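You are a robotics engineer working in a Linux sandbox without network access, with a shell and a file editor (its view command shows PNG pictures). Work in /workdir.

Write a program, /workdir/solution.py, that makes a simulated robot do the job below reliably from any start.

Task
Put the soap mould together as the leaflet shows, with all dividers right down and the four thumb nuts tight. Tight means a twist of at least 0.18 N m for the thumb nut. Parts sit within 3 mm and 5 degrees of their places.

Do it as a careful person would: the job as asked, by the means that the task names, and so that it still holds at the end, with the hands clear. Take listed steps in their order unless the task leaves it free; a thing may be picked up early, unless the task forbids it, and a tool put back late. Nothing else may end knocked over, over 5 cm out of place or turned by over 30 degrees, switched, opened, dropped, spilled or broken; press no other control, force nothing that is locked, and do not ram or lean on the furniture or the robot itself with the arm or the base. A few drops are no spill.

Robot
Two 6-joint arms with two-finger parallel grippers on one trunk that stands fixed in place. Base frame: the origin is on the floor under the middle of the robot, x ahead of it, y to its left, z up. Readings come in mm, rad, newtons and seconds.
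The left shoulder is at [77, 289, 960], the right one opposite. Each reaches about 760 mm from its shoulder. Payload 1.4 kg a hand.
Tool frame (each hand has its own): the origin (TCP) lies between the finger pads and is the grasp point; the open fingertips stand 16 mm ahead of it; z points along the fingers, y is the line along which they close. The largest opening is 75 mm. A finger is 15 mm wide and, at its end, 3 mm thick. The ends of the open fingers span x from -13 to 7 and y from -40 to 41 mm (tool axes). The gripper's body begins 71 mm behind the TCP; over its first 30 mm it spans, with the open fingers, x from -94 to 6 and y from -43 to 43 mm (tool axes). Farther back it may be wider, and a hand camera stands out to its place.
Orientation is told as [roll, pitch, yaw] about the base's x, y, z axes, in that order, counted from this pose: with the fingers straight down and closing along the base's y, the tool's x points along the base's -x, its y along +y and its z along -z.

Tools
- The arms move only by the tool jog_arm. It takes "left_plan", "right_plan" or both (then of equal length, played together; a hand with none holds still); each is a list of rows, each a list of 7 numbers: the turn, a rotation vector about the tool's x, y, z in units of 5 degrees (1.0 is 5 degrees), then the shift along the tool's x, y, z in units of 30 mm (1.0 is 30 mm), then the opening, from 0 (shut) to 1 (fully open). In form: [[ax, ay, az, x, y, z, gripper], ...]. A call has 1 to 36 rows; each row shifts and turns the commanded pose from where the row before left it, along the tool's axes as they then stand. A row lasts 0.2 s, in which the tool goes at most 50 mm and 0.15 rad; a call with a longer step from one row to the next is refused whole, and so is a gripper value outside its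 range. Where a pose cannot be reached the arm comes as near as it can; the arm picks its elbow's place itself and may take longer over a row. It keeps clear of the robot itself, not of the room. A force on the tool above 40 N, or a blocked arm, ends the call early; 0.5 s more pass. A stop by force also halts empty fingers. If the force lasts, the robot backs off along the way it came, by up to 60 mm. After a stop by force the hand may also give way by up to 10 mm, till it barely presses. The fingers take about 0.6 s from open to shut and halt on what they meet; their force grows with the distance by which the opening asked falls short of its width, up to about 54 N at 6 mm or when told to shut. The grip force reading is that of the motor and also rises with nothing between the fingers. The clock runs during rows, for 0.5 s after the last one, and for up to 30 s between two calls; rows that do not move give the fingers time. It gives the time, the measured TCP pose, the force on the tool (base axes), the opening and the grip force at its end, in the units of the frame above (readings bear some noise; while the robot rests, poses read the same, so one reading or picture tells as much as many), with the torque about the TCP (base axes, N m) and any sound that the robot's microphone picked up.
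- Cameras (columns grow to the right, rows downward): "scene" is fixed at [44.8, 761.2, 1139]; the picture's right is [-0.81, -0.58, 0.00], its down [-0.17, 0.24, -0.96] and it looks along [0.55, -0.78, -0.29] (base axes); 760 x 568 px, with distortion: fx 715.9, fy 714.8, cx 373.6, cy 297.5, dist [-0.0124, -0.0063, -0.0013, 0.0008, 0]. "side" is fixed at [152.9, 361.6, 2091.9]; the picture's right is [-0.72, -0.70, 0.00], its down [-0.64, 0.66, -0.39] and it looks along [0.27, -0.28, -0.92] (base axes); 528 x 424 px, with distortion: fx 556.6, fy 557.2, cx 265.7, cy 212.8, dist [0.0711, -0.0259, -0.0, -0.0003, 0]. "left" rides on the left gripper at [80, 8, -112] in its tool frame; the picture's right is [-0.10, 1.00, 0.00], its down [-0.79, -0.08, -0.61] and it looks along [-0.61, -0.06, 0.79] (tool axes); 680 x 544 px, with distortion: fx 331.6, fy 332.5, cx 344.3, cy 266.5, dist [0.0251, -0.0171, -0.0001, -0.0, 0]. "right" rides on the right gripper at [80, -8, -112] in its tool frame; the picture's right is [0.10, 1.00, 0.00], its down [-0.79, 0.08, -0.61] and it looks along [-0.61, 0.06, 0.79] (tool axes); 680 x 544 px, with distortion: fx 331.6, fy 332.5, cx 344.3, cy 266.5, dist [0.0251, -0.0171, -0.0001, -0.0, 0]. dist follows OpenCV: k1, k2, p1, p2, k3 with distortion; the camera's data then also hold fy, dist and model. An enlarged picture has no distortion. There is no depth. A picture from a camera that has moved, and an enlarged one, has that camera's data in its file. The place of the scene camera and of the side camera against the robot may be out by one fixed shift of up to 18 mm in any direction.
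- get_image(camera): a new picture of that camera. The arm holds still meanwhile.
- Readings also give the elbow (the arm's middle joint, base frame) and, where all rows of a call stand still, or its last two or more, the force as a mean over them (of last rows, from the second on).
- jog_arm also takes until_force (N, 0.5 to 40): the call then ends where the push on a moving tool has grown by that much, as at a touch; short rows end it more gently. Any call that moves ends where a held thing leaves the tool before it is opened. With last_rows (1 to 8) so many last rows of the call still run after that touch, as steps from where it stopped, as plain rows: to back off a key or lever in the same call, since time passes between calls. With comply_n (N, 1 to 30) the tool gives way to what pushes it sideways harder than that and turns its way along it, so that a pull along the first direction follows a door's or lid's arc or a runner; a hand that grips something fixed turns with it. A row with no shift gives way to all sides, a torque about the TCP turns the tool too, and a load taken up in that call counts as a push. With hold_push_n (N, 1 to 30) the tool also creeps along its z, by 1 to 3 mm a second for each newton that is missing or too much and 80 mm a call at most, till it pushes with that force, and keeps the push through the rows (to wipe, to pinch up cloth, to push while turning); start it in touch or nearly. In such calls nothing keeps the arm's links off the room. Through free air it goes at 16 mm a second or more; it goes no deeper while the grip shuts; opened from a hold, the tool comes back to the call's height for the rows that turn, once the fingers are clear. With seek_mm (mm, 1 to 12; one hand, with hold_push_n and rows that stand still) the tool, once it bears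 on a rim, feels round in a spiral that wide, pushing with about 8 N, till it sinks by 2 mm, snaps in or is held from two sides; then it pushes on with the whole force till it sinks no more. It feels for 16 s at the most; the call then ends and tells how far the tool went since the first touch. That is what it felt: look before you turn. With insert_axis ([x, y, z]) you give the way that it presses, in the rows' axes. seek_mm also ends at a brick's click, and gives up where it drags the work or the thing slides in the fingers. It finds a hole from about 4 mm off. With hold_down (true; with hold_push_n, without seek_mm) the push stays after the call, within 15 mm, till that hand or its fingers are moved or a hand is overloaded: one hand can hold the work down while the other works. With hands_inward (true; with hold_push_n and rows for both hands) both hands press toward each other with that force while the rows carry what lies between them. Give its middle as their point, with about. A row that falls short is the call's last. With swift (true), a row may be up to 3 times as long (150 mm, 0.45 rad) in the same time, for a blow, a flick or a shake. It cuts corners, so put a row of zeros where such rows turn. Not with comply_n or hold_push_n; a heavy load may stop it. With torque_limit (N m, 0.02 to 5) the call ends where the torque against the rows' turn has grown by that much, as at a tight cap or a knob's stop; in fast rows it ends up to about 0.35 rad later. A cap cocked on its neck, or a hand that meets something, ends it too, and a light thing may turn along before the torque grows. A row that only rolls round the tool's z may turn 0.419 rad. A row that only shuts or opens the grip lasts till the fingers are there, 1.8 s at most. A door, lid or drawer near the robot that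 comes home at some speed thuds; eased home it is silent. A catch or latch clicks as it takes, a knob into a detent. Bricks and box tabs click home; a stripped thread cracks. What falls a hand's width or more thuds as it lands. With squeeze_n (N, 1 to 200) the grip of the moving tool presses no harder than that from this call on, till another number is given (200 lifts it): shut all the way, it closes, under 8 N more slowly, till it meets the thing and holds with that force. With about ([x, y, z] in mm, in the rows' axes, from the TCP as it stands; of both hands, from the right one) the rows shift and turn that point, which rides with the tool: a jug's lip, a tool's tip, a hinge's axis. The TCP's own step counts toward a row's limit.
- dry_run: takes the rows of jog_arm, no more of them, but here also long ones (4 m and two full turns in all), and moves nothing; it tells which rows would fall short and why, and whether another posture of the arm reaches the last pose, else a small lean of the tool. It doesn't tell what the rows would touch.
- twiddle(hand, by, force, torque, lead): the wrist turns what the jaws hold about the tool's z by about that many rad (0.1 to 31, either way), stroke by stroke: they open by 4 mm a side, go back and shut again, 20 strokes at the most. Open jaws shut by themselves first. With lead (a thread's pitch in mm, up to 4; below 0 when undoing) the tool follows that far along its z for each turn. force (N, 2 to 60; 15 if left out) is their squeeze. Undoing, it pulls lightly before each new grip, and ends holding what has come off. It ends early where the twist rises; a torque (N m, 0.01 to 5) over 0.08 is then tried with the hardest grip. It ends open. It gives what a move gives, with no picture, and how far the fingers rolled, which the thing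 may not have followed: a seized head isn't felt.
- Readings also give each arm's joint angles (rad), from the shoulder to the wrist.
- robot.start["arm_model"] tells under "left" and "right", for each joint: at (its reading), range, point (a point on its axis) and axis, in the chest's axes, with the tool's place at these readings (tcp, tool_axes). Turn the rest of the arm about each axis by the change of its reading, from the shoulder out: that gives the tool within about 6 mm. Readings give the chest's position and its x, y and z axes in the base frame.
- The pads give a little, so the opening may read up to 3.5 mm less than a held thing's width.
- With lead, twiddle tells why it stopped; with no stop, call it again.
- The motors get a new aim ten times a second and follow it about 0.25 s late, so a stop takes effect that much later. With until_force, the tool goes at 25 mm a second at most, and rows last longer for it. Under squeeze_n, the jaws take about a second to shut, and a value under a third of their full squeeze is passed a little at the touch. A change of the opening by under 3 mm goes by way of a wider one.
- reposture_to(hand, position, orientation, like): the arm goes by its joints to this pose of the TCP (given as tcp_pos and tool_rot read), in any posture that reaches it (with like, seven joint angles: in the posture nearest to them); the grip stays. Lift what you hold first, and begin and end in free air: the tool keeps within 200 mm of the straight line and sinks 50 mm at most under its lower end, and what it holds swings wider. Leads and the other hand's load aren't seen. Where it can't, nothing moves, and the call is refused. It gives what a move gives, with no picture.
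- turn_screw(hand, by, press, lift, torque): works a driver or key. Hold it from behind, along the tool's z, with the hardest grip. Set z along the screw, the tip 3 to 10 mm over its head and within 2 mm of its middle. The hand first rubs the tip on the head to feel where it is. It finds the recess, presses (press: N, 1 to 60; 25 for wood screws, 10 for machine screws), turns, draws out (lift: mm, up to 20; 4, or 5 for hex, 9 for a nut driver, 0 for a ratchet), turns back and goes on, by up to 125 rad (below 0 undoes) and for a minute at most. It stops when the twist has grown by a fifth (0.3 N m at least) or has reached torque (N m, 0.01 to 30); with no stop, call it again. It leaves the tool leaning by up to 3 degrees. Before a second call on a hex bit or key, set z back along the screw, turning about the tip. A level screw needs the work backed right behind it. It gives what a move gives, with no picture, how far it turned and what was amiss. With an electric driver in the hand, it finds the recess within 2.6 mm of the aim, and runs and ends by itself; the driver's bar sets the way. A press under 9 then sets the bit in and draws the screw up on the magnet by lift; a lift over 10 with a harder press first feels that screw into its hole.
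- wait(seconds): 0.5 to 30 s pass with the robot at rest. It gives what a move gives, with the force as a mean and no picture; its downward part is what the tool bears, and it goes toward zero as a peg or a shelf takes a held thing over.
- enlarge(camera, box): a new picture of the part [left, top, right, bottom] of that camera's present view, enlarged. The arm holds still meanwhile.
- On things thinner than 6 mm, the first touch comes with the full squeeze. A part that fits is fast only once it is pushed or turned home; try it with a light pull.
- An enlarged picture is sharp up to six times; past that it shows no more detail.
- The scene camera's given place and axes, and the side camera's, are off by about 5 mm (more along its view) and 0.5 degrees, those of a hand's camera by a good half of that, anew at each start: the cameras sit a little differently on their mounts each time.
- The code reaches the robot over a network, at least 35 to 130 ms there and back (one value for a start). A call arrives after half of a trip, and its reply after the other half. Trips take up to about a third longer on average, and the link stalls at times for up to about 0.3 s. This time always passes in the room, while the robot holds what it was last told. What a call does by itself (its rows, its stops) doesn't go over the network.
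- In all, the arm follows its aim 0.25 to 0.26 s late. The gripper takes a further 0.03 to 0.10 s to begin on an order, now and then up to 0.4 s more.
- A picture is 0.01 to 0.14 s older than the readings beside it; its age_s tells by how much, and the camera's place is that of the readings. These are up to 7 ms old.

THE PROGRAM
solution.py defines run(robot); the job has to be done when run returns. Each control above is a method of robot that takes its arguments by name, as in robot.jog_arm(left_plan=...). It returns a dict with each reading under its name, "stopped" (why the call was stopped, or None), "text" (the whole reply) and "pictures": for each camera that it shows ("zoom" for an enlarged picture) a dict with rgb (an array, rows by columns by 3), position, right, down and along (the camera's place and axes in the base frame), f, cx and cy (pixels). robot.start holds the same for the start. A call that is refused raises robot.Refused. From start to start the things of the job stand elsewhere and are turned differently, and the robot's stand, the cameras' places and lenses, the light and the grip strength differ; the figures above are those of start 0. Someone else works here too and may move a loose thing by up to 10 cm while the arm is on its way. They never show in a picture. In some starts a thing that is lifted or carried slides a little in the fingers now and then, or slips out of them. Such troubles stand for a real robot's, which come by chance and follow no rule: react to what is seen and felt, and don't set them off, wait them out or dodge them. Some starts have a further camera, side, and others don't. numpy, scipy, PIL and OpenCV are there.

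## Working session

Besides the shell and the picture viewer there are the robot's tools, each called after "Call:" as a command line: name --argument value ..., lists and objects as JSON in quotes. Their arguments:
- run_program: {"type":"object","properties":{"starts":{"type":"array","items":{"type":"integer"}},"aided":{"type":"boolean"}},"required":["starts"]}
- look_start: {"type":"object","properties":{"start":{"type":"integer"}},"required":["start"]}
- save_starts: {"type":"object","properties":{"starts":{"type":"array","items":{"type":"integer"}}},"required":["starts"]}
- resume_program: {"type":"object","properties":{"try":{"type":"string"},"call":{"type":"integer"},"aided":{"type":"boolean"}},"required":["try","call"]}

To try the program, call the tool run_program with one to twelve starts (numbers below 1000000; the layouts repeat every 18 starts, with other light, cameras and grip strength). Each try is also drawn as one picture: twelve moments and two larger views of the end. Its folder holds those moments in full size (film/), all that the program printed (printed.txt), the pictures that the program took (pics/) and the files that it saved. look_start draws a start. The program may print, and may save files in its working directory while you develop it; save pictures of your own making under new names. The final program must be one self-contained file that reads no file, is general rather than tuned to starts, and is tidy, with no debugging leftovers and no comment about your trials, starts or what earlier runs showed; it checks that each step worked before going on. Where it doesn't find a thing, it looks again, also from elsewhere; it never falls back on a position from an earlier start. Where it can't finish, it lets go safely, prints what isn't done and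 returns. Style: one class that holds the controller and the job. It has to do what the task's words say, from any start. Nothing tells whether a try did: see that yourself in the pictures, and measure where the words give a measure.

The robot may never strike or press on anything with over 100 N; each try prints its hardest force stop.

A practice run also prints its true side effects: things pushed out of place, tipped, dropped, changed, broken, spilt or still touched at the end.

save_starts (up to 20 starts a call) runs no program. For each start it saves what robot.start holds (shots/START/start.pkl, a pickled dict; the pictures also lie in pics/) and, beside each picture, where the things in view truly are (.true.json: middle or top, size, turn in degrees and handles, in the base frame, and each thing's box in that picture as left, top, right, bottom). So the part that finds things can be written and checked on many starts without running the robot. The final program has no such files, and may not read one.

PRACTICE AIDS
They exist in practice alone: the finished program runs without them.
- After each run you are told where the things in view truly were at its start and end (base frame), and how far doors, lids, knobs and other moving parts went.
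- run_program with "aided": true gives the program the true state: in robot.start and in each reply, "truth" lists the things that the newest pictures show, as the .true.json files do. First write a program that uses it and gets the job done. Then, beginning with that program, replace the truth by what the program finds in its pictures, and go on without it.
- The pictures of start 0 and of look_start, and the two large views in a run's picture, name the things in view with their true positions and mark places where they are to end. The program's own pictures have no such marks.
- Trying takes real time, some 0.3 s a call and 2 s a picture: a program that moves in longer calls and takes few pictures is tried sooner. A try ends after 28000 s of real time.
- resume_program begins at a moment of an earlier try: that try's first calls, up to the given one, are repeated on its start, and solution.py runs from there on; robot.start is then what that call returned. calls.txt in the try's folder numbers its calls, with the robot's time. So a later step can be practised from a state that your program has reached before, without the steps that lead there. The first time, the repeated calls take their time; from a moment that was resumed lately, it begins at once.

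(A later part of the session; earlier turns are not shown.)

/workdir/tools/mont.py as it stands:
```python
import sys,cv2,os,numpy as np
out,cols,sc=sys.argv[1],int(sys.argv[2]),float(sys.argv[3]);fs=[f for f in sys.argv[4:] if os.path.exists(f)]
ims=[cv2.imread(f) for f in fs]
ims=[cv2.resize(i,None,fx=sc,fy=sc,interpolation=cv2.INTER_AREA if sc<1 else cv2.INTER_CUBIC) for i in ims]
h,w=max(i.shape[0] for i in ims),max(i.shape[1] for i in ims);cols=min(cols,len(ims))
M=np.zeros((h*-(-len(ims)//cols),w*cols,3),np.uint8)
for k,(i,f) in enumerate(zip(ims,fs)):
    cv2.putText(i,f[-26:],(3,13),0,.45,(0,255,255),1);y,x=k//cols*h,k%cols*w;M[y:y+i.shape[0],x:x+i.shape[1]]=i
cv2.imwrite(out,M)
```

View /workdir/v/m.jpg

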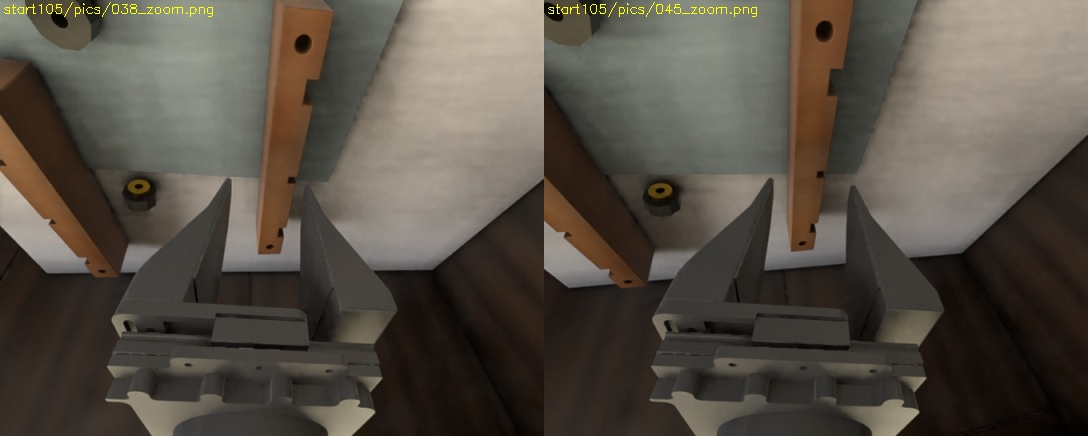

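Call:
run_program --starts '[108,109,110,111,112,113,114,115,116,117,118,119]'

```text
start 108: the program ran to its end; ended at 2155 s after 906 calls; force stops 0; side effects: none; picture: runs/032_start108/film.png
truly, at the start (base frame, mm): mould base middle [584.0, 27.0, 779.0], turned -89.0 degrees; mould end middle [721.0, -286.0, 765.0], turned -136.0 degrees; mould side middle [650.0, 323.0, 766.0], turned -89.0 degrees; short divider middle [451.0, 265.0, 774.0], turned -89.0 degrees; mould end middle [585.0, -238.0, 766.0], turned -78.0 degrees; mould side middle [590.0, 322.0, 766.0], turned -89.0 degrees; short divider middle [457.0, -215.0, 774.0], turned -89.0 degrees; long divider middle [530.0, 321.0, 774.0], turned -89.0 degrees; thumb nut middle [527.0, -179.0, 755.0], turned -89.0 degrees; thumb nut middle [501.0, -227.0, 755.0], turned -116.0 degrees; thumb nut middle [527.0, -391.0, 755.0], turned 137.0 degrees; thumb nut middle [576.0, -446.0, 748.0], turned -110.0 degrees; mould kit board middle [554.0, 26.0, 752.0], turned -89.0 degrees
truly, at the end (base frame, mm): mould base middle [475.0, 22.0, 779.0], turned -88.0 degrees; mould end middle [470.0, 144.0, 782.0], turned 2.0 degrees; mould side middle [535.0, 24.0, 782.0], turned -88.0 degrees; short divider middle [473.0, 59.0, 790.0], turned 2.0 degrees; mould end middle [479.0, -98.0, 782.0], turned -178.0 degrees; mould side middle [414.0, 20.0, 782.0], turned 92.0 degrees; short divider middle [476.0, -16.0, 790.0], turned -178.0 degrees; long divider middle [475.0, 22.0, 790.0], turned 92.0 degrees; thumb nut middle [553.0, 146.0, 811.0], turned -130.0 degrees; thumb nut middle [389.0, 140.0, 811.0], turned -86.0 degrees; thumb nut middle [561.0, -96.0, 811.0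], turned 137.0 degrees; thumb nut middle [618.0, -79.0, 755.0], turned -148.0 degrees
Setback: the hand has lost the nut
Setback: the nut is not on its stud
Setback: the nut cannot be reached
Setback: the nut cannot be reached
Setback: the nut cannot be reached
Setback: the nut cannot be reached
Setback: the nut cannot be reached
Setback: the nut cannot be reached
Setback: the nut cannot be reached
Setback: the nut cannot be reached
Setback: the nut cannot be reached
Setback: the nut cannot be reached
Setback: the nut cannot be reached
Setback: the nut cannot be reached
Setback: the nut cannot be reached
Setback: the nut cannot be reached
Setback: the nut cannot be reached
Setback: the nut cannot be reached
Setback: the nut cannot be reached
Setback: the nut cannot be reached
Setback: the nut cannot be reached
Setback: the nut cannot be reached
Setback: the nut cannot be reached
Setback: the nut cannot be reached
Setback: the nut cannot be reached
Not in place: nut

start 109: the program ran to its end; ended at 1995 s after 701 calls; force stops 0; side effects: none; picture: runs/032_start109/film.png
truly, at the start (base frame, mm): mould base middle [477.0, 75.0, 779.0], turned -90.0 degrees; mould end middle [694.0, -196.0, 764.0], turned 160.0 degrees; mould side middle [681.0, 426.0, 764.0], turned 59.0 degrees; short divider middle [406.0, 318.0, 774.0], turned -90.0 degrees; mould end middle [419.0, -387.0, 764.0], turned 67.0 degrees; mould side middle [546.0, 373.0, 766.0], turned -90.0 degrees; short divider middle [406.0, -162.0, 774.0], turned -90.0 degrees; long divider middle [486.0, 373.0, 774.0], turned -90.0 degrees; thumb nut middle [495.0, -112.0, 755.0], turned -46.0 degrees; thumb nut middle [476.0, -187.0, 755.0], turned -90.0 degrees; thumb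 nut middle [476.0, -247.0, 755.0], turned -90.0 degrees; thumb nut middle [622.0, -313.0, 755.0], turned -131.0 degrees; mould kit board middle [506.0, 78.0, 752.0], turned -90.0 degrees
truly, at the end (base frame, mm): mould base middle [443.0, 60.0, 779.0], turned -91.0 degrees; mould end middle [446.0, 181.0, 782.0], turned 179.0 degrees; mould side middle [383.0, 62.0, 782.0], turned -91.0 degrees; short divider middle [444.0, 98.0, 790.0], turned -1.0 degrees; mould end middle [440.0, -61.0, 782.0], turned 178.0 degrees; mould side middle [504.0, 59.0, 782.0], turned -91.0 degrees; short divider middle [442.0, 23.0, 790.0], turned 179.0 degrees; long divider middle [443.0, 60.0, 790.0], turned 89.0 degrees; thumb nut middle [363.0, 182.0, 811.0], turned -15.0 degrees; thumb nut middle [527.0, 179.0, 811.0], turned 7.0 degrees; thumb nut middle [523.0, -63.0, 811.0], turned -89.0 degrees; thumb nut middle [359.0, -60.0, 811.0], turned -121.0 degrees
The mould is assembled and its nuts are tight.

start 110: the program ran to its end; ended at 1886 s after 609 calls; force stops 0; side effects: none; picture: runs/032_start110/film.png
truly, at the start (base frame, mm): mould base middle [542.0, -7.0, 779.0], turned 93.0 degrees; mould end middle [673.0, -305.0, 765.0], turned 33.0 degrees; mould side middle [703.0, 225.0, 764.0], turned 9.0 degrees; short divider middle [406.0, 218.0, 774.0], turned -90.0 degrees; mould end middle [549.0, -302.0, 766.0], turned 93.0 degrees; mould side middle [546.0, 273.0, 766.0], turned -90.0 degrees; short divider middle [406.0, -262.0, 774.0], turned -90.0 degrees; long divider middle [486.0, 273.0, 774.0], turned -90.0 degrees; thumb nut middle [437.0, -240.0, 755.0], turned 73.0 degrees; thumb nut middle [499.0, -336.0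, 755.0], turned -13.0 degrees; thumb nut middle [451.0, -352.0, 755.0], turned -114.0 degrees; thumb nut middle [590.0, -436.0, 755.0], turned 157.0 degrees; mould kit board middle [506.0, -22.0, 752.0], turned -90.0 degrees
truly, at the end (base frame, mm): mould base middle [436.0, -5.0, 779.0], turned 91.0 degrees; mould end middle [435.0, 115.0, 782.0], turned 1.0 degrees; mould side middle [376.0, -7.0, 782.0], turned -90.0 degrees; short divider middle [435.0, 31.0, 790.0], turned 0.0 degrees; mould end middle [437.0, -127.0, 782.0], turned -180.0 degrees; mould side middle [497.0, -6.0, 782.0], turned -90.0 degrees; short divider middle [436.0, -44.0, 790.0], turned -180.0 degrees; long divider middle [436.0, -6.0, 790.0], turned 90.0 degrees; thumb nut middle [519.0, -125.0, 811.0], turned 70.0 degrees; thumb nut middle [353.0, 115.0, 811.0], turned 14.0 degrees; thumb nut middle [517.0, 117.0, 811.0], turned -158.0 degrees; thumb nut middle [355.0, -127.0, 811.0], turned 162.0 degrees
The mould is assembled and its nuts are tight.

start 111: the program ran to its end; ended at 2033 s after 653 calls; force stops 0; side effects: none; picture: runs/032_start111/film.png
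truly, at the start (base frame, mm): mould base middle [577.0, 39.0, 779.0], turned -91.0 degrees; mould end middle [678.0, -330.0, 766.0], turned -72.0 degrees; mould side middle [728.0, 307.0, 765.0], turned 3.0 degrees; short divider middle [450.0, 281.0, 774.0], turned -91.0 degrees; mould end middle [583.0, -256.0, 766.0], turned -91.0 degrees; mould side middle [481.0, 409.0, 766.0], turned 91.0 degrees; short divider middle [444.0, -199.0, 774.0], turned -91.0 degrees; long divider middle [531.0, 335.0, 774.0], turned -91.0 degrees; thumb nut middle [514.0, -165.0, 755.0], turned -91.0 degrees; thumb nut middle [510.0, -215.0, 755.0], turned -147.0 degrees; thumb nut middle [513.0, -285.0, 755.0], turned -91.0 degrees; thumb nut middle [458.0, -316.0, 755.0], turned 14.0 degrees; mould kit board middle [547.0, 39.0, 752.0], turned -91.0 degrees
truly, at the end (base frame, mm): mould base middle [470.0, 16.0, 779.0], turned -90.0 degrees; mould end middle [470.0, 137.0, 782.0], turned 0.0 degrees; mould side middle [410.0, 16.0, 782.0], turned -90.0 degrees; short divider middle [471.0, 52.0, 790.0], turned -1.0 degrees; mould end middle [469.0, -106.0, 782.0], turned 179.0 degrees; mould side middle [531.0, 15.0, 782.0], turned -90.0 degrees; short divider middle [471.0, -22.0, 790.0], turned 180.0 degrees; long divider middle [470.0, 15.0, 790.0], turned 90.0 degrees; thumb nut middle [551.0, -106.0, 811.0], turned -91.0 degrees; thumb nut middle [553.0, 136.0, 811.0], turned 174.0 degrees; thumb nut middle [389.0, 137.0, 811.0], turned -62.0 degrees; thumb nut middle [387.0, -105.0, 811.0], turned 23.0 degrees
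Setback: the short divider does not go in
The mould is assembled and its nuts are tight.

start 112: the program ran to its end; ended at 1789 s after 550 calls; force stops 0; side effects: none; picture: runs/032_start112/film.png
truly, at the start (base frame, mm): mould base middle [525.0, -29.0, 779.0], turned -89.0 degrees; mould end middle [630.0, -426.0, 766.0], turned 61.0 degrees; mould side middle [672.0, 319.0, 750.0], turned -108.0 degrees; short divider middle [393.0, 210.0, 774.0], turned -89.0 degrees; mould end middle [616.0, -288.0, 766.0], turned -180.0 degrees; mould side middle [532.0, 266.0, 766.0], turned -89.0 degrees; short divider middle [397.0, -270.0, 774.0], turned -89.0 degrees; long divider middle [472.0, 266.0, 774.0], turned -89.0 degrees; thumb nut middle [441.0, -203.0, 755.0], turned 165.0 degrees; thumb nut middle [448.0, -278.0, 755.0], turned -127.0 degrees; thumb nut middle [420.0, -390.0, 755.0], turned -120.0 degrees; thumb nut middle [508.0, -405.0, 755.0], turned 47.0 degrees; mould kit board middle [495.0, -29.0, 752.0], turned -89.0 degrees
truly, at the end (base frame, mm): mould base middle [429.0, -10.0, 779.0], turned -90.0 degrees; mould end middle [428.0, 111.0, 782.0], turned 0.0 degrees; mould side middle [368.0, -12.0, 782.0], turned 90.0 degrees; short divider middle [428.0, 26.0, 790.0], turned 0.0 degrees; mould end middle [429.0, -132.0, 782.0], turned -180.0 degrees; mould side middle [489.0, -11.0, 782.0], turned -89.0 degrees; short divider middle [429.0, -49.0, 790.0], turned 0.0 degrees; long divider middle [429.0, -12.0, 790.0], turned 90.0 degrees; thumb nut middle [347.0, -132.0, 811.0], turned 170.0 degrees; thumb nut middle [511.0, -131.0, 811.0], turned -141.0 degrees; thumb nut middle [347.0, 110.0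, 811.0], turned -90.0 degrees; thumb nut middle [511.0, 111.0, 811.0], turned 14.0 degrees
Setback: the nut is not where it was
The mould is assembled and its nuts are tight.

start 113: the program ran to its end; ended at 1797 s after 567 calls; force stops 0; side effects: none; picture: runs/032_start113/film.png
truly, at the start (base frame, mm): mould base middle [516.0, 29.0, 779.0], turned 84.0 degrees; mould end middle [630.0, -357.0, 766.0], turned -96.0 degrees; mould side middle [606.0, 323.0, 766.0], turned -90.0 degrees; short divider middle [406.0, 268.0, 774.0], turned -90.0 degrees; mould end middle [571.0, -323.0, 766.0], turned 87.0 degrees; mould side middle [546.0, 323.0, 766.0], turned -90.0 degrees; short divider middle [406.0, -212.0, 774.0], turned -90.0 degrees; long divider middle [486.0, 323.0, 774.0], turned -90.0 degrees; thumb nut middle [546.0, -174.0, 755.0], turned -126.0 degrees; thumb nut middle [476.0, -237.0, 755.0], turned -90.0 degrees; thumb nut middle [436.0, -304.0, 755.0], turned 37.0 degrees; thumb nut middle [500.0, -388.0, 755.0], turned -18.0 degrees; mould kit board middle [506.0, 28.0, 752.0], turned -90.0 degrees
truly, at the end (base frame, mm): mould base middle [410.0, -1.0, 779.0], turned 93.0 degrees; mould end middle [404.0, 121.0, 782.0], turned 3.0 degrees; mould side middle [349.0, -3.0, 782.0], turned 93.0 degrees; short divider middle [408.0, 38.0, 790.0], turned 3.0 degrees; mould end middle [416.0, -122.0, 782.0], turned -177.0 degrees; mould side middle [470.0, 4.0, 782.0], turned -87.0 degrees; short divider middle [411.0, -37.0, 790.0], turned -177.0 degrees; long divider middle [410.0, 0.0, 790.0], turned -87.0 degrees; thumb nut middle [321.0, 115.0, 811.0], turned -92.0 degrees; thumb nut middle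 [484.0, 125.0, 811.0], turned -140.0 degrees; thumb nut middle [499.0, -117.0, 811.0], turned 34.0 degrees; thumb nut middle [335.0, -127.0, 811.0], turned -10.0 degrees
The mould is assembled and its nuts are tight.

start 114: the program ran to its end; ended at 1939 s after 656 calls; force stops 0; side effects: none; picture: runs/032_start114/film.png
truly, at the start (base frame, mm): mould base middle [485.0, 70.0, 779.0], turned -91.0 degrees; mould end middle [631.0, -260.0, 764.0], turned -132.0 degrees; mould side middle [618.0, 424.0, 765.0], turned -63.0 degrees; short divider middle [357.0, 311.0, 774.0], turned -91.0 degrees; mould end middle [491.0, -225.0, 766.0], turned -91.0 degrees; mould side middle [498.0, 365.0, 766.0], turned -91.0 degrees; short divider middle [352.0, -169.0, 774.0], turned -91.0 degrees; long divider middle [438.0, 365.0, 774.0], turned -91.0 degrees; thumb nut middle [422.0, -135.0, 755.0], turned -91.0 degrees; thumb nut middle [395.0, -249.0, 755.0], turned 93.0 degrees; thumb nut middle [443.0, -269.0, 755.0], turned 100.0 degrees; thumb nut middle [529.0, -435.0, 748.0], turned 175.0 degrees; mould kit board middle [455.0, 70.0, 752.0], turned -91.0 degrees; soap mould leaflet middle [712.0, 70.0, 873.0], turned -90.0 degrees
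truly, at the end (base frame, mm): mould base middle [416.0, 48.0, 779.0], turned -92.0 degrees; mould end middle [419.0, 169.0, 782.0], turned -1.0 degrees; mould side middle [355.0, 48.0, 782.0], turned 89.0 degrees; short divider middle [415.0, 9.0, 790.0], turned -2.0 degrees; mould end middle [413.0, -74.0, 782.0], turned 179.0 degrees; mould side middle [476.0, 45.0, 782.0], turned -91.0 degrees; short divider middle [416.0, 84.0, 790.0], turned -1.0 degrees; long divider middle [416.0, 47.0, 790.0], turned -91.0 degrees; thumb nut middle [501.0, 166.0, 811.0], turned -133.0 degrees; thumb nut middle [494.0, -75.0, 811.0], turned 97.0 degrees; thumb nut middle [337.0, 171.0, 811.0], turned 132.0 degrees; thumb nut middle [331.0, -71.0, 811.0], turned -168.0 degrees
Setback: stopped in row 8 (left hand): the held thing left the tool; the commanded pose is now the measured one
The mould is assembled and its nuts are tight.

start 115: the program ran to its end; ended at 1931 s after 613 calls; force stops 0; side effects: none; picture: runs/032_start115/film.png
truly, at the start (base frame, mm): mould base middle [531.0, -61.0, 779.0], turned -89.0 degrees; mould end middle [608.0, -391.0, 766.0], turned 80.0 degrees; mould side middle [619.0, 310.0, 766.0], turned -103.0 degrees; short divider middle [397.0, 177.0, 774.0], turned -89.0 degrees; mould end middle [545.0, -356.0, 766.0], turned -89.0 degrees; mould side middle [536.0, 234.0, 766.0], turned -89.0 degrees; short divider middle [404.0, -303.0, 774.0], turned -89.0 degrees; long divider middle [476.0, 233.0, 774.0], turned -89.0 degrees; thumb nut middle [483.0, -293.0, 755.0], turned -170.0 degrees; thumb nut middle [503.0, -340.0, 755.0], turned 162.0 degrees; thumb nut middle [499.0, -399.0, 755.0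], turned 37.0 degrees; thumb nut middle [429.0, -434.0, 755.0], turned 140.0 degrees; mould kit board middle [501.0, -61.0, 752.0], turned -89.0 degrees
truly, at the end (base frame, mm): mould base middle [431.0, -40.0, 779.0], turned -87.0 degrees; mould end middle [424.0, 81.0, 782.0], turned 4.0 degrees; mould side middle [370.0, -45.0, 782.0], turned 93.0 degrees; short divider middle [429.0, -4.0, 790.0], turned 3.0 degrees; mould end middle [437.0, -162.0, 782.0], turned -177.0 degrees; mould side middle [491.0, -38.0, 782.0], turned -87.0 degrees; short divider middle [433.0, -79.0, 790.0], turned 3.0 degrees; long divider middle [431.0, -41.0, 790.0], turned -87.0 degrees; thumb nut middle [356.0, -166.0, 811.0], turned -173.0 degrees; thumb nut middle [520.0, -156.0, 811.0], turned 155.0 degrees; thumb nut middle [342.0, 76.0, 811.0], turned 65.0 degrees; thumb nut middle [506.0, 86.0, 811.0], turned 95.0 degrees
Setback: the side lies otherwise than it seemed to
Setback: the side lies otherwise than it seemed to
Setback: the side lies otherwise than it seemed to
Setback: the side lies otherwise than it seemed to
Setback: something stands too near the side
Setback: the hand missed the side
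The mould is assembled and its nuts are tight.

start 116: the program ran to its end; ended at 1852 s after 579 calls; force stops 0; side effects: none; picture: runs/032_start116/film.png
truly, at the start (base frame, mm): mould base middle [502.0, 104.0, 779.0], turned 170.0 degrees; mould end middle [530.0, -408.0, 760.0], turned 158.0 degrees; mould side middle [715.0, 411.0, 764.0], turned -139.0 degrees; short divider middle [406.0, 318.0, 774.0], turned -90.0 degrees; mould end middle [531.0, -234.0, 766.0], turned 95.0 degrees; mould side middle [546.0, 373.0, 766.0], turned -90.0 degrees; short divider middle [406.0, -162.0, 774.0], turned -90.0 degrees; long divider middle [486.0, 373.0, 774.0], turned -90.0 degrees; thumb nut middle [543.0, -101.0, 755.0], turned -156.0 degrees; thumb nut middle [476.0, -187.0, 755.0], turned -90.0 degrees; thumb nut middle [484.0, -263.0, 755.0], turned -166.0 degrees; thumb nut middle [476.0, -307.0, 755.0], turned -90.0 degrees; mould kit board middle [506.0, 78.0, 752.0], turned -90.0 degrees
truly, at the end (base frame, mm): mould base middle [424.0, 65.0, 779.0], turned 92.0 degrees; mould end middle [418.0, 186.0, 782.0], turned -178.0 degrees; mould side middle [363.0, 61.0, 782.0], turned 93.0 degrees; short divider middle [425.0, 26.0, 790.0], turned 3.0 degrees; mould end middle [429.0, -57.0, 782.0], turned -178.0 degrees; mould side middle [484.0, 66.0, 782.0], turned -88.0 degrees; short divider middle [422.0, 101.0, 790.0], turned 2.0 degrees; long divider middle [424.0, 63.0, 790.0], turned -87.0 degrees; thumb nut middle [501.0, 189.0, 811.0], turned 128.0 degrees; thumb nut middle [337.0, 182.0, 811.0], turned -54.0 degrees; thumb nut middle [346.0, -59.0, 811.0], turned -153.0 degrees; thumb nut middle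 [510.0, -53.0, 811.0], turned -86.0 degrees
The mould is assembled and its nuts are tight.

start 117: the program ran to its end; ended at 1601 s after 410 calls; force stops 0; side effects: none; picture: runs/032_start117/film.png
truly, at the start (base frame, mm): mould base middle [493.0, 77.0, 779.0], turned -90.0 degrees; mould end middle [652.0, -196.0, 764.0], turned -24.0 degrees; mould side middle [587.0, 387.0, 766.0], turned 158.0 degrees; short divider middle [363.0, 317.0, 774.0], turned -90.0 degrees; mould end middle [504.0, -218.0, 766.0], turned -90.0 degrees; mould side middle [302.0, 291.0, 760.0], turned -83.0 degrees; short divider middle [363.0, -163.0, 774.0], turned -90.0 degrees; long divider middle [443.0, 372.0, 774.0], turned -90.0 degrees; thumb nut middle [396.0, -128.0, 755.0], turned -179.0 degrees; thumb nut middle [455.0, -222.0, 755.0], turned 92.0 degrees; thumb nut middle [423.0, -274.0, 755.0], turned -96.0 degrees; thumb nut middle [431.0, -350.0, 755.0], turned 9.0 degrees; mould kit board middle [463.0, 77.0, 752.0], turned -90.0 degrees
truly, at the end (base frame, mm): mould base middle [493.0, 77.0, 779.0], turned -90.0 degrees; mould end middle [454.0, 145.0, 782.0], turned 60.0 degrees; mould side middle [587.0, 387.0, 766.0], turned 158.0 degrees; short divider middle [363.0, 317.0, 774.0], turned -90.0 degrees; mould end middle [493.0, -44.0, 782.0], turned 180.0 degrees; mould side middle [302.0, 291.0, 760.0], turned -83.0 degrees; short divider middle [363.0, -163.0, 774.0], turned -90.0 degrees; long divider middle [443.0, 372.0, 774.0], turned -90.0 degrees; thumb nut middle [396.0, -128.0, 755.0], turned -179.0 degrees; thumb nut middle [455.0, -222.0, 755.0], turned 92.0 degrees; thumb nut middle [423.0, -274.0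, 755.0], turned -96.0 degrees; thumb nut middle [431.0, -350.0, 755.0], turned 9.0 degrees
Setback: the base is not where it was
Setback: the base is not where it was
Setback: the base is not where it was
Setback: the end is not where it was
Setback: the end is not where it was
Setback: the end cannot be reached
Setback: the end is not where it was
Setback: the end is not where it was
Setback: the end cannot be reached
Setback: the end is not where it was
Setback: the end is not where it was
Setback: the end is not where it was
Setback: the end cannot be reached
Setback: the end is not where it was
Setback: the end is not where it was
Setback: the end cannot be reached
Setback: the end is not where it was
Setback: the end is not where it was
Setback: the end is not where it was
Setback: the end is not where it was
Setback: the end is not where it was
Setback: the end cannot be reached
Setback: the end is not where it was
Setback: the end cannot be reached
Setback: the end is not where it was
Not in place: end, side, side, long divider, short divider, short divider, nut, nut, nut, nut

start 118: the program ran to its end; ended at 1720 s after 510 calls; force stops 0; side effects: none; picture: runs/032_start118/film.png
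truly, at the start (base frame, mm): mould base middle [440.0, 83.0, 779.0], turned -91.0 degrees; mould end middle [436.0, -374.0, 763.0], turned -5.0 degrees; mould side middle [545.0, 375.0, 766.0], turned -89.0 degrees; short divider middle [346.0, 317.0, 774.0], turned -89.0 degrees; mould end middle [554.0, -229.0, 766.0], turned -141.0 degrees; mould side middle [485.0, 374.0, 766.0], turned -89.0 degrees; short divider middle [353.0, -163.0, 774.0], turned -89.0 degrees; long divider middle [425.0, 373.0, 774.0], turned -89.0 degrees; thumb nut middle [387.0, -120.0, 755.0], turned 165.0 degrees; thumb nut middle [414.0, -194.0, 755.0], turned 165.0 degrees; thumb nut middle [424.0, -247.0, 755.0], turned -89.0 degrees; thumb nut middle [381.0, -267.0, 755.0], turned 139.0 degrees; mould kit board middle [449.0, 79.0, 752.0], turned -89.0 degrees; soap mould leaflet middle [717.0, 78.0, 873.0], turned -90.0 degrees
truly, at the end (base frame, mm): mould base middle [406.0, 61.0, 779.0], turned -90.0 degrees; mould end middle [406.0, 183.0, 782.0], turned 0.0 degrees; mould side middle [346.0, 60.0, 782.0], turned 90.0 degrees; short divider middle [406.0, 97.0, 790.0], turned 0.0 degrees; mould end middle [407.0, -60.0, 782.0], turned -180.0 degrees; mould side middle [467.0, 60.0, 782.0], turned -90.0 degrees; short divider middle [406.0, 22.0, 790.0], turned -180.0 degrees; long divider middle [406.0, 60.0, 790.0], turned -90.0 degrees; thumb nut middle [487.0, 183.0, 811.0], turned -176.0 degrees; thumb nut middle [323.0, 181.0, 811.0], turned -159.0 degrees; thumb nut middle [488.0, -59.0, 811.0], turned -87.0 degrees; thumb nut middle [324.0, -61.0, 811.0], turned 156.0 degrees
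The mould is assembled and its nuts are tight.

start 119: the program ran to its end; ended at 2024 s after 676 calls; force stops 0; side effects: none; picture: runs/032_start119/film.png
truly, at the start (base frame, mm): mould base middle [507.0, -30.0, 779.0], turned 0.0 degrees; mould end middle [658.0, -348.0, 765.0], turned -66.0 degrees; mould side middle [459.0, 296.0, 766.0], turned 93.0 degrees; short divider middle [413.0, 237.0, 774.0], turned -91.0 degrees; mould end middle [552.0, -363.0, 766.0], turned 97.0 degrees; mould side middle [682.0, 322.0, 764.0], turned 63.0 degrees; short divider middle [407.0, -243.0, 774.0], turned -91.0 degrees; long divider middle [493.0, 291.0, 774.0], turned -91.0 degrees; thumb nut middle [455.0, -187.0, 755.0], turned -51.0 degrees; thumb nut middle [465.0, -296.0, 755.0], turned -136.0 degrees; thumb nut middle [440.0, -373.0, 755.0], turned -70.0 degrees; thumb nut middle [491.0, -463.0, 748.0], turned -175.0 degrees; mould kit board middle [510.0, -4.0, 752.0], turned -91.0 degrees
truly, at the end (base frame, mm): mould base middle [424.0, 24.0, 779.0], turned -81.0 degrees; mould end middle [441.0, -96.0, 782.0], turned -171.0 degrees; mould side middle [364.0, 14.0, 782.0], turned 98.0 degrees; short divider middle [418.0, 60.0, 790.0], turned 8.0 degrees; mould end middle [406.0, 145.0, 782.0], turned -171.0 degrees; mould side middle [484.0, 32.0, 782.0], turned -82.0 degrees; short divider middle [429.0, -15.0, 790.0], turned -171.0 degrees; long divider middle [424.0, 23.0, 790.0], turned -82.0 degrees; thumb nut middle [523.0, -83.0, 811.0], turned -49.0 degrees; thumb nut middle [324.0, 132.0, 811.0], turned -105.0 degrees; thumb nut middle [487.0, 156.0, 811.0], turned -114.0 degrees; thumb nut middle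 [360.0, -108.0, 811.0], turned -167.0 degrees
Setback: the end has slipped
Setback: the nut is not where it was
The mould is assembled and its nuts are tight.
```

```bash
cd /workdir && sed -n 1,60p runs/032_start117/calls.txt | awk '{printf "%s:%s ",$1,substr($4,1,3)}'; echo; P=($(ls runs/032_start117/pics/*zoom.png)); echo ${#P[@]}; python3 tools/mont.py v/m.jpg 4 0.55 ${P[@]:0:16}
```

```text
1:jog 2:enl 3:enl 4:jog 5:enl 6:enl 7:jog 8:enl 9:enl 10:jog 11:enl 12:enl 13:jog 14:enl 15:jog 16:jog 17:jog 18:enl 19:enl 20:jog 21:enl 22:enl 23:jog 24:enl 25:enl 26:jog 27:enl 28:enl 29:jog 30:enl 31:jog 32:jog 33:enl 34:enl 35:jog 36:enl 37:enl 38:jog 39:enl 40:enl 41:jog 42:enl 43:enl 44:jog 45:enl 46:jog 47:jog 48:jog 49:enl 50:enl 51:jog 52:enl 53:enl 54:jog 55:enl 56:enl 57:jog 58:enl 59:enl 60:jog 
223
```

View /workdir/v/m.jpg

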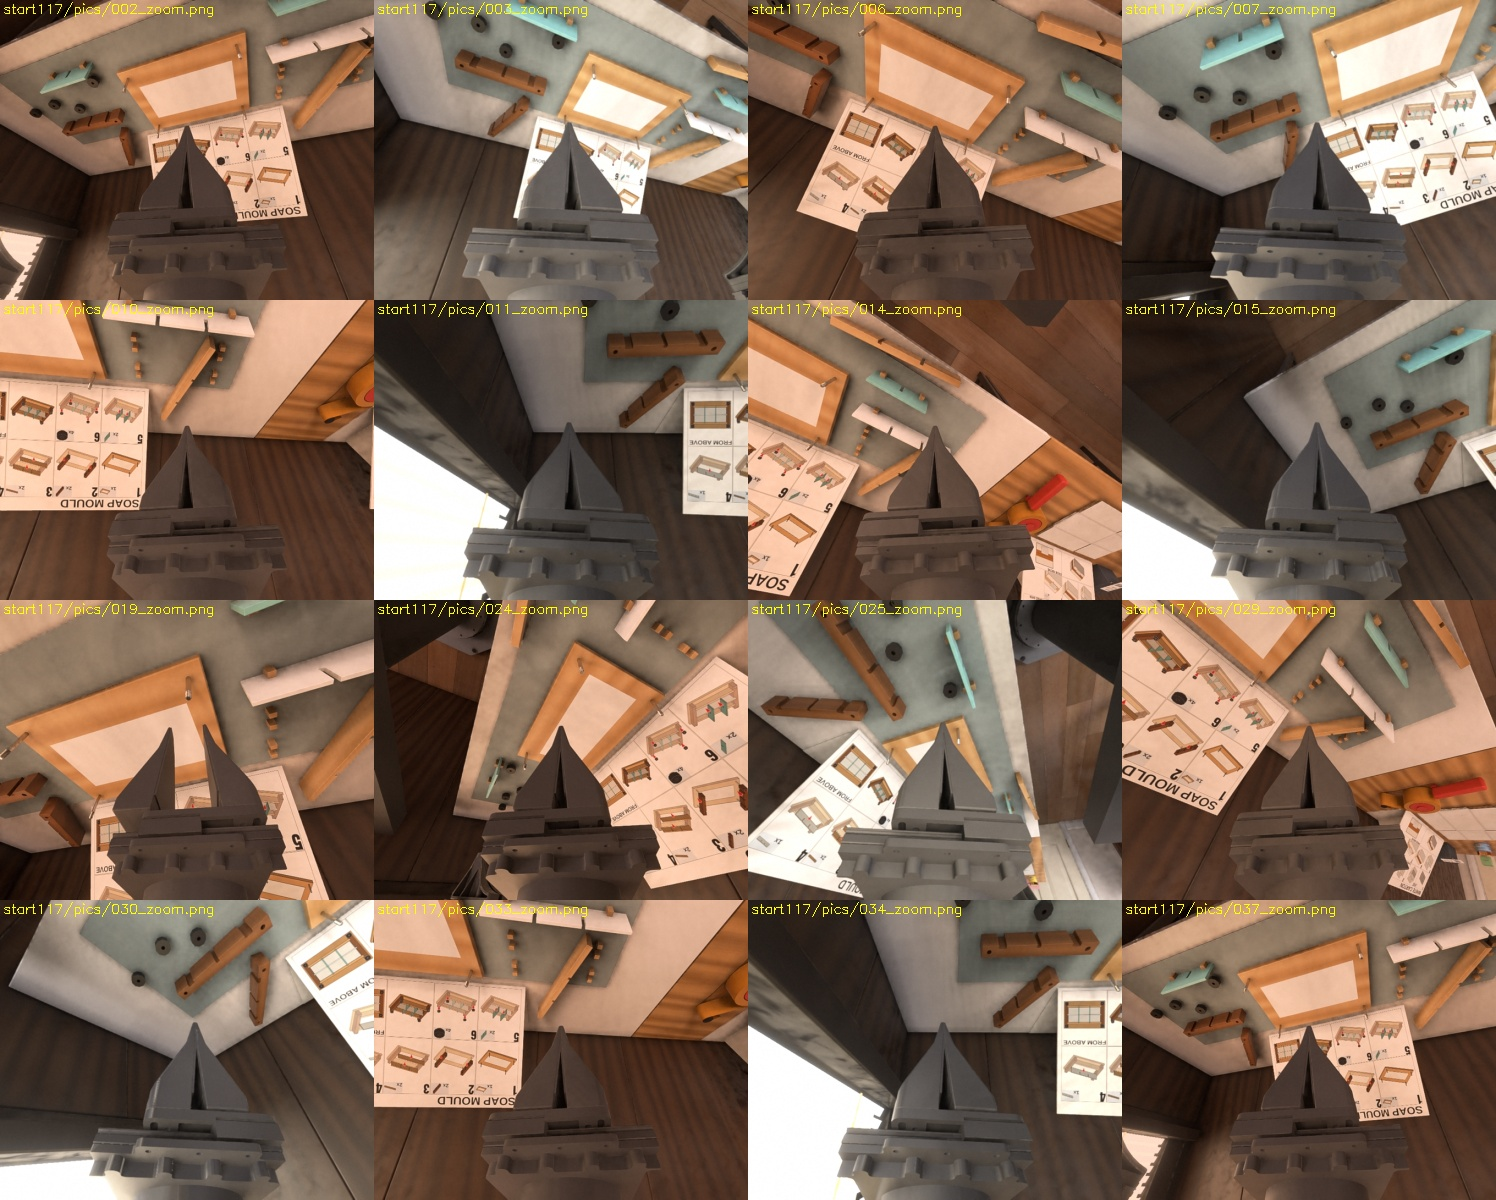

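View /workdir/runs/032_start117/film.png

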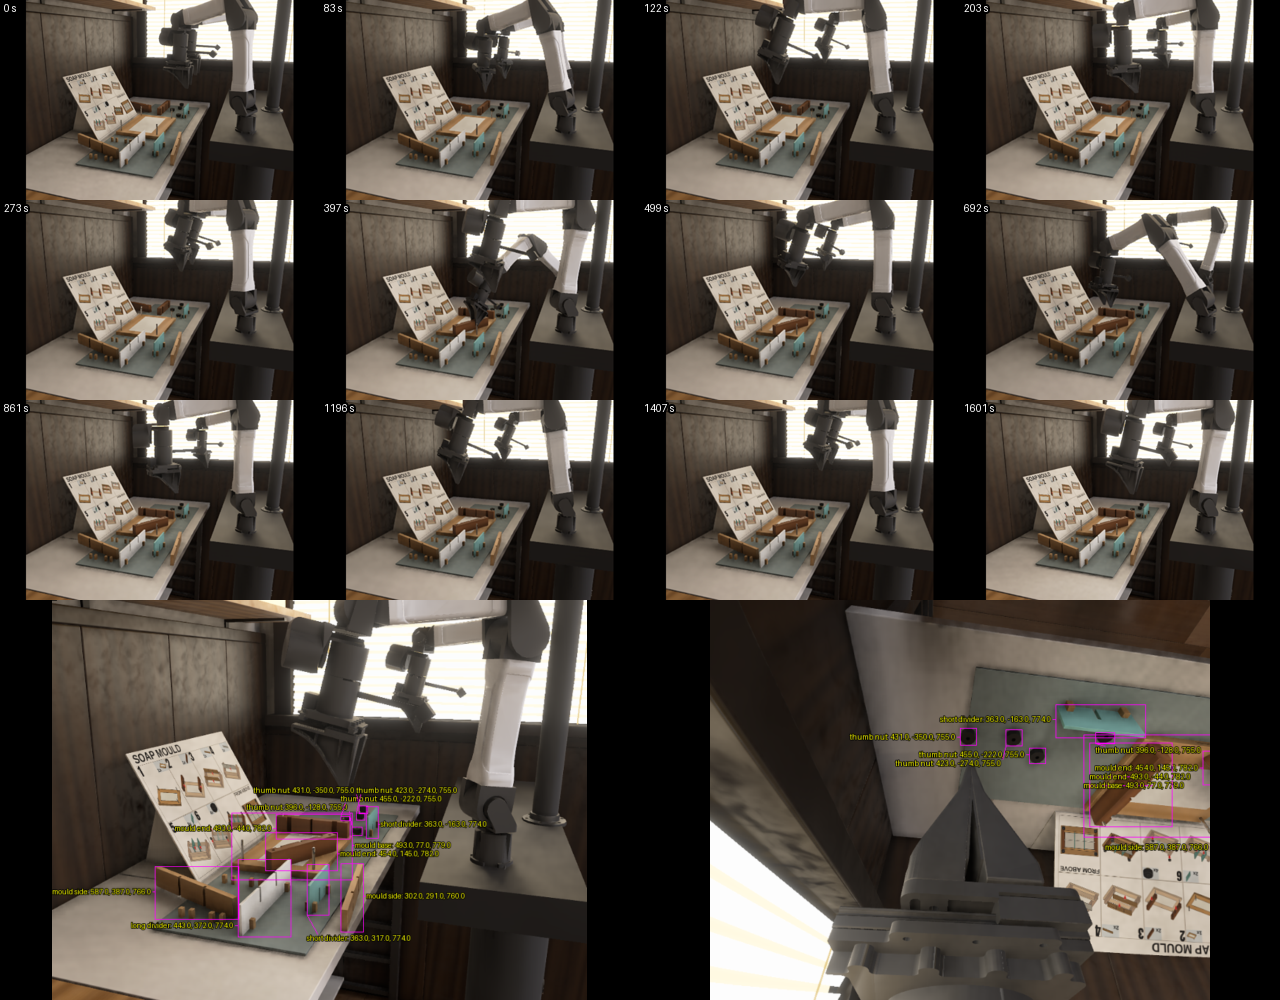

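```bash
cd /workdir && sed -n 1,65p src/30_vision.py; sed -n 111,174p src/30_vision.py; grep -n "def note_tint" -A24 src/30_vision.py; grep -n "def colour_features" -A22 src/10_geometry.py; grep -n "^CLASSES\|^TONES\|^COLOURS" -A12 src/10_geometry.py | head -40; cat tools/off.py | head -50
```

```text
    # ------------------------------------------------------------------------ seeing

    def photograph(self, arm, points=None):
        """A picture by the hand's camera, enlarged to the given points."""
        camera = arm.camera
        middle, half = camera.frame / 2, camera.frame / 2
        if points is not None:
            spots = pixels(camera, carry(inverse(self.pose(camera)), points))
            low, high = np.clip([spots.min(0) - 22, spots.max(0) + 22], 0, camera.frame)
            half = half * np.clip(((high - low) / camera.frame).max(), 0.25, 1)
            middle = np.clip((low + high) / 2, half, camera.frame - half)
        box = [int(round(edge)) for edge in (*(middle - half), *(middle + half))]
        for _ in range(3):
            picture = self.robot.enlarge(camera=arm.name, box=box)['pictures']['zoom']
            if np.linalg.norm(picture['position'] - carry(arm.reading, camera.mount)) < 1.7:
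                break
            self.read(self.robot.wait(seconds=1.5))  # the arm hasn't come to rest yet
        return self.new_view(arm, picture)

    def new_view(self, arm, picture):
        rgb = np.ascontiguousarray(picture['rgb'], np.uint8)
        view = Record(node=arm.camera, arm=arm, focal=picture['f'], tint=arm.tint, rgb=rgb,
                      centre=np.array([picture['cx'], picture['cy']]), chances=None, specks=None,
                      smooth=cv2.GaussianBlur(rgb.astype(np.float32), (0, 0), 0.8))
        view.blocked = np.zeros(rgb.shape[:2], np.uint8)
        for each in self.arms:
            pieces = [carry(each.T, piece) for piece in self.hand_pieces(each.width, each is not arm)]
            if each is not arm:
                ball = corners((-38, -38, -38), (38, 38, 38))
                pieces += [np.vstack([ball + a, ball + b])
                           for a, b in zip(each.links[1:4], each.links[2:5])]
            self.paint(view.blocked, view, pieces)
        rim = 2 * int(view.focal / 90) + 1
        view.blocked = cv2.dilate(view.blocked, np.ones((rim, rim), np.uint8))
        return view

    @staticmethod
    def hand_pieces(width, whole=True):
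        fingers = [(piece + width / 2 * Y) * [1, way, 1] for piece in FINGER for way in (1, -1)]
        return fingers + [PALM] + [MOTOR, CAMERA] * whole

    def paint(self, mask, view, pieces):
        """Marks where convex pieces lie in a view."""
        to_camera = inverse(self.pose(view.node))
        for piece in pieces:
            points = carry(to_camera, piece)
            if points[:, 2].min() > 10:
                cv2.fillConvexPoly(mask, cv2.convexHull(pixels(view, points).astype(np.int32)), 1)

    def in_sight(self, view, points, solids):
        """The indices of the points that the view shows, and all points' pixels."""
        camera = self.pose(view.node)
        local = carry(inverse(camera), points)
        spots = pixels(view, local)
        limit = np.array(view.blocked.shape[::-1]) - 5
        shown = np.flatnonzero((local[:, 2] > 20) & np.all((spots > 4) & (spots < limit), 1))
        shown = shown[view.blocked[spots[shown, 1].astype(int), spots[shown, 0].astype(int)] == 0]
        if len(shown):
            shown = shown[~hidden(points[shown], camera[:3, 3], solids)]
        return shown, spots

    def solids(self, *more):
        parts = [part for part in self.parts if part.known or part in more]
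        return [(self.pose(part), part.shape.boxes) for part in parts]

        steepness = np.sqrt(slope.mean(2) ** 2 + 6 * slope.var(2))
        strength = steepness[:, 1:-1] * 130 / (profile[:, 2:-2].mean(2) + 40)
        alike = likeness(colour_features(profile) - edges.view.tint, edges.colours[:, None], 2)
        inside, outside = alike[:, :-4], alike[:, 4:]
        before, here, after = steepness[:, :-2], steepness[:, 1:-1], steepness[:, 2:]
        offsets = np.arange(-span + 2, span - 1)
        merit = np.sqrt(np.minimum(strength, 25)) * np.exp(-0.5 * (offsets / width) ** 2)
        merit *= (0.1 + inside * (1 - 0.7 * outside * edges.bold[:, None]))
        merit *= (here >= before) & (here > after) & (strength > 1.3)
        best = np.arange(len(merit)), merit.argmax(1)
        curve = np.minimum(before[best] - 2 * here[best] + after[best], -1e-6)
        edges.offsets = offsets[best[1]] + np.clip(0.5 * (before[best] - after[best]) / curve, -1, 1)
        edges.lines = (edges.spots * edges.normals).sum(1) + edges.offsets
        edges.strength = np.minimum(1, strength[best] / 7) * (merit[best] > 0)
        edges.alike = inside[best]
        edges.weights = edges.strength * edges.trust * np.minimum(1, 0.25 + 2 * edges.alike)
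        edges.width = width

    def evidence(self, edges):
        """The normal equations of the samples for a twist, each edge being off a little as a whole."""
        miss, slope = self.misfit(edges, edges.lines)
        scale, rows = 0.55 * edges.width, np.c_[slope, miss]
        weights = edges.weights / (1 + (miss / scale) ** 2) ** 2 / (1.5 * scale) ** 2
        segments = edges.part.shape.segments[edges.index]
        blur = np.hypot(EDGE_BLUR, MODEL_BLUR * np.linalg.norm(slope[:, :3], axis=1))
        shared = blur[:, None] * np.c_[segments[:, None] == np.unique(segments), edges.bold]
        mixed = shared.T * weights @ rows
        return rows.T * weights @ rows - mixed.T @ np.linalg.solve(
            shared.T * weights @ shared + np.eye(len(mixed)), mixed)

    def fit(self, views, parts, narrowing=0.6):
        """Refines the whole estimate by the parts' edges in the views; returns those edges."""
        start, total = self.snapshot(), np.zeros(len(self.cov))
        pairs = [(view, part, None) for view in views for part in parts]
        while True:
            solids, found = self.solids(*parts), []
            for view, part, width in pairs:
                edges = self.edges_in(view, part, solids)
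                if edges is not None:
                    width = width or np.clip(2 * self.doubt(edges) + view.focal / 300, 2.5, 24)
                    self.trace(edges, width)
                    edges.chain = self.twist(part) - self.twist(view.node)
                    found.append(edges)
            for _ in range(2):
                information, pull = np.zeros_like(self.cov), np.zeros(len(total))
                for edges in found:
                    evidence = self.evidence(edges)
                    information += edges.chain.T @ evidence[:6, :6] @ edges.chain
                    pull += edges.chain.T @ evidence[:6, 6]
                spread = np.linalg.solve(np.eye(len(total)) + self.cov @ information, self.cov)
                total = spread @ (pull + information @ total)
                self.restore(start, total)
            if all(edges.width <= FINEST for edges in found):
                break
            pairs = [(edges.view, edges.part, max(FINEST, narrowing * edges.width)) for edges in found]
        self.cov = (spread + spread.T) / 2
        return found

    def marks(self, edges):
        """How well the picture confirms each sample, from 0 to 1."""
        miss = self.misfit(edges, edges.lines)[0] / (0.8 + edges.view.focal / 700)
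        return (np.exp(-0.5 * miss ** 2) * np.minimum(1, 2.5 * edges.strength)
                * np.minimum(1, 0.3 + 4 * edges.alike))

195:    def note_tint(self, view):
196-        """Takes the board's colour in the view as the reference for all other colours."""
197-        if self.board.known:
198-            grid = carry(self.pose(self.board), np.mgrid[-420:421:12, -130:131:12, 0:1].reshape(3, -1).T)
199-        else:
200-            grid = np.mgrid[-80:61:8, -300:301:8, 0:1].reshape(3, -1).T - PLATE * Z
201-            grid = grid + self.pose(self.base)[:3, 3]
202-        shown, spots = self.in_sight(view, grid, self.solids())
203-        if len(shown) > 40:
204-            features = colour_features(sample(view.smooth, spots[None, shown]))[0]
205-            features = features[np.all(abs(features - view.tint) < (0.7, 0.15, 0.15), 1)]
206-            if len(features) > 0.4 * len(shown):
207-                view.tint = view.arm.tint = np.median(features, 0)
208-                view.chances = None
209-
210-    def keep(self, view):
211-        """Gives a view its own place in the filter, so that it can be searched later."""
212-        view.node = self.new_node('view', view.node, frame(), np.zeros(6))
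213-        self.attach(view.node, self.ground)
214-        return view
215-
216-    def drop_views(self):
217-        kept = [node for node in self.nodes if node.name != 'view']
218-        self.nodes, self.cov = kept, self.cov[:kept[-1].at.stop, :kept[-1].at.stop]
219-
504:def colour_features(rgb):
505-    logs = np.log(np.asarray(rgb, np.float32) + 4)
506-    return np.stack([logs.mean(-1), logs[..., 0] - logs[..., 1], logs[..., 2] - logs[..., 1]], -1)
507-
508-
509-def likeness(features, classes, shade=1.0):
510-    """How well colour features suit the given classes, from 0 to 1; shade excuses darkness."""
511-    means, spreads = np.array(list(COLOURS.values()), np.float32).transpose(1, 0, 2)
512-    misses = (features - means[classes]) / spreads[classes]
513-    misses[misses[..., 0] < 0] /= np.float32([shade, shade ** 0.5, shade ** 0.5])
514-    return np.exp(-0.2 * np.square(misses).sum(-1))
515-
516-
517-def pixels(view, camera_points):
518-    depth = np.maximum(camera_points[..., 2:], 1)
519-    return camera_points[..., :2] / depth * view.focal + view.centre
520-
521-
522-def sample(image, places, border=cv2.BORDER_REPLICATE):
523-    """The image's values at a 2-D array of pixel places."""
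524-    return cv2.remap(image, places.astype(np.float32), None, cv2.INTER_LINEAR, borderMode=border)
525-
526-
229:COLOURS = {
230-    'board': ((-0.08, 0, 0), (0.24, 0.028, 0.035)),
231-    'table': ((0.3, 0.08, -0.01), (0.22, 0.025, 0.03)),
232-    'white': ((0.45, 0.04, 0.05), (0.24, 0.03, 0.04)),
233-    'pine': ((-0.1, 0.28, -0.31), (0.32, 0.05, 0.08)),
234-    'brown': ((-0.7, 0.41, -0.33), (0.28, 0.07, 0.11)),
235-    'teal': ((0.05, -0.26, 0.05), (0.28, 0.07, 0.04)),
236-    'black': ((-1.05, 0.13, -0.07), (0.35, 0.05, 0.06)),
237-    'brass': ((-0.8, 0.3, -1.05), (0.5, 0.12, 0.35)),
238-    'steel': ((-0.15, 0.18, -0.15), (0.4, 0.06, 0.09))}
239:CLASSES = list(COLOURS)
240-
241-
242-def prism_edges(outline, low, high, bevel, axes=np.eye(3)):
243-    """Edges as (start, end, one face's normal, the other's, bevel) of an extruded outline."""
244-    outline = np.c_[outline, np.zeros(len(outline))]
245-    normals = unit(np.cross(np.roll(outline, -1, 0) - outline, Z))
246-    edges = []
247-    for i, (start, end) in enumerate(zip(outline, np.roll(outline, -1, 0))):
248-        edges.append((start + high * Z, end + high * Z, normals[i], Z))
249-        edges.append((start + low * Z, end + low * Z, normals[i], -Z))
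250-        if np.cross(normals[i - 1], normals[i])[2] > 0:
251-            edges.append((start + low * Z, start + high * Z, normals[i - 1], normals[i]))
# offline helpers
import sys;sys.path.insert(0,'/workdir/tools')
from core import *
import pickle,json,glob,time
np.set_printoptions(suppress=True,linewidth=200,precision=2)
KIND={'mould base':'base','mould end':'end','mould side':'side','long divider':'long divider','short divider':'short divider','thumb nut':'nut','mould kit board':'board'}
def truth(s):
    th={}
    for f in glob.glob(f'/workdir/shots/{s%18}/pics/*.true.json'):
        for t in json.load(open(f))['things']: th[(t['name'],tuple(t['centre']))]=t
    out=[]
    for k in sorted(th):
        t=th[k]
        if t['name'] not in KIND: continue
        kind=KIND[t['name']];p=np.array(t['centre']);p[2]={'base':761.5,'board':746}.get(kind,p[2])
        out.append((kind,frame(p,turn(Z,np.radians(t['yaw'])+np.pi*(kind in('end','side')))),t['tilt']))
    return sorted(out,key=lambda t:(t[0]!='board',t[0]!='base'))
def pic(f):
    j=json.load(open(f[:-4]+'.json'));j['rgb']=cv2.imread(f)[:,:,::-1].copy();return j
def survey(s):
    run=sorted(glob.glob(f'/workdir/runs/0[01][09]_start{s}/log.pkl'))[-1][:-8]
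    L=pickle.load(open(run+'/log.pkl','rb'));fs=sorted(glob.glob(run+'/pics/*zoom.png'));out=[]
    for e in L:
        if e['kind']=='jog': last=e['r']
        else: out.append((e['cam'],last,pic(fs.pop(0))))
    return Record(start=pickle.load(open(f'/workdir/shots/{s}/start.pkl','rb'))),out
def draw(a,v,sc=1,parts=None,mask=True):
    im=cv2.resize(v.rgb[:,:,::-1],None,fx=sc,fy=sc,interpolation=cv2.INTER_CUBIC if sc>1 else cv2.INTER_AREA);so=a.solids()
    for b in parts or [p for p in a.parts if p.known]:
        s=a.edges_in(v,b,so)
        if s is None: continue
        for p,t,k in zip((s.spots+.5)*sc-.5,s.tangents,s.bold): cv2.line(im,tuple(((p-t)*16).astype(int).tolist()),tuple(((p+t)*16).astype(int).tolist()),(0,255,0) if k else(255,0,255),1,cv2.LINE_AA,4)
    if mask: cv2.drawContours(im,[(c*sc).astype(int) for c in cv2.findContours(v.blocked,cv2.RETR_LIST,cv2.CHAIN_APPROX_SIMPLE)[0]],-1,(0,0,255),1)
    return im
def sheet(ims,cols,out):
    h=max(i.shape[0] for i in ims);w=max(i.shape[1] for i in ims);M=np.zeros((-(-len(ims)//cols)*h,cols*w,3),np.uint8)
    for k,i in enumerate(ims): r,c=divmod(k,cols);M[r*h:r*h+i.shape[0],c*w:c*w+i.shape[1]]=i
    cv2.imwrite(out,M)
```

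Call:
save_starts --starts '[117]'

```text
shots/117: start.pkl, pics/000_scene.true.json, pics/000_right.true.json, pics/000_left.true.json, pics/000_side.true.json
```

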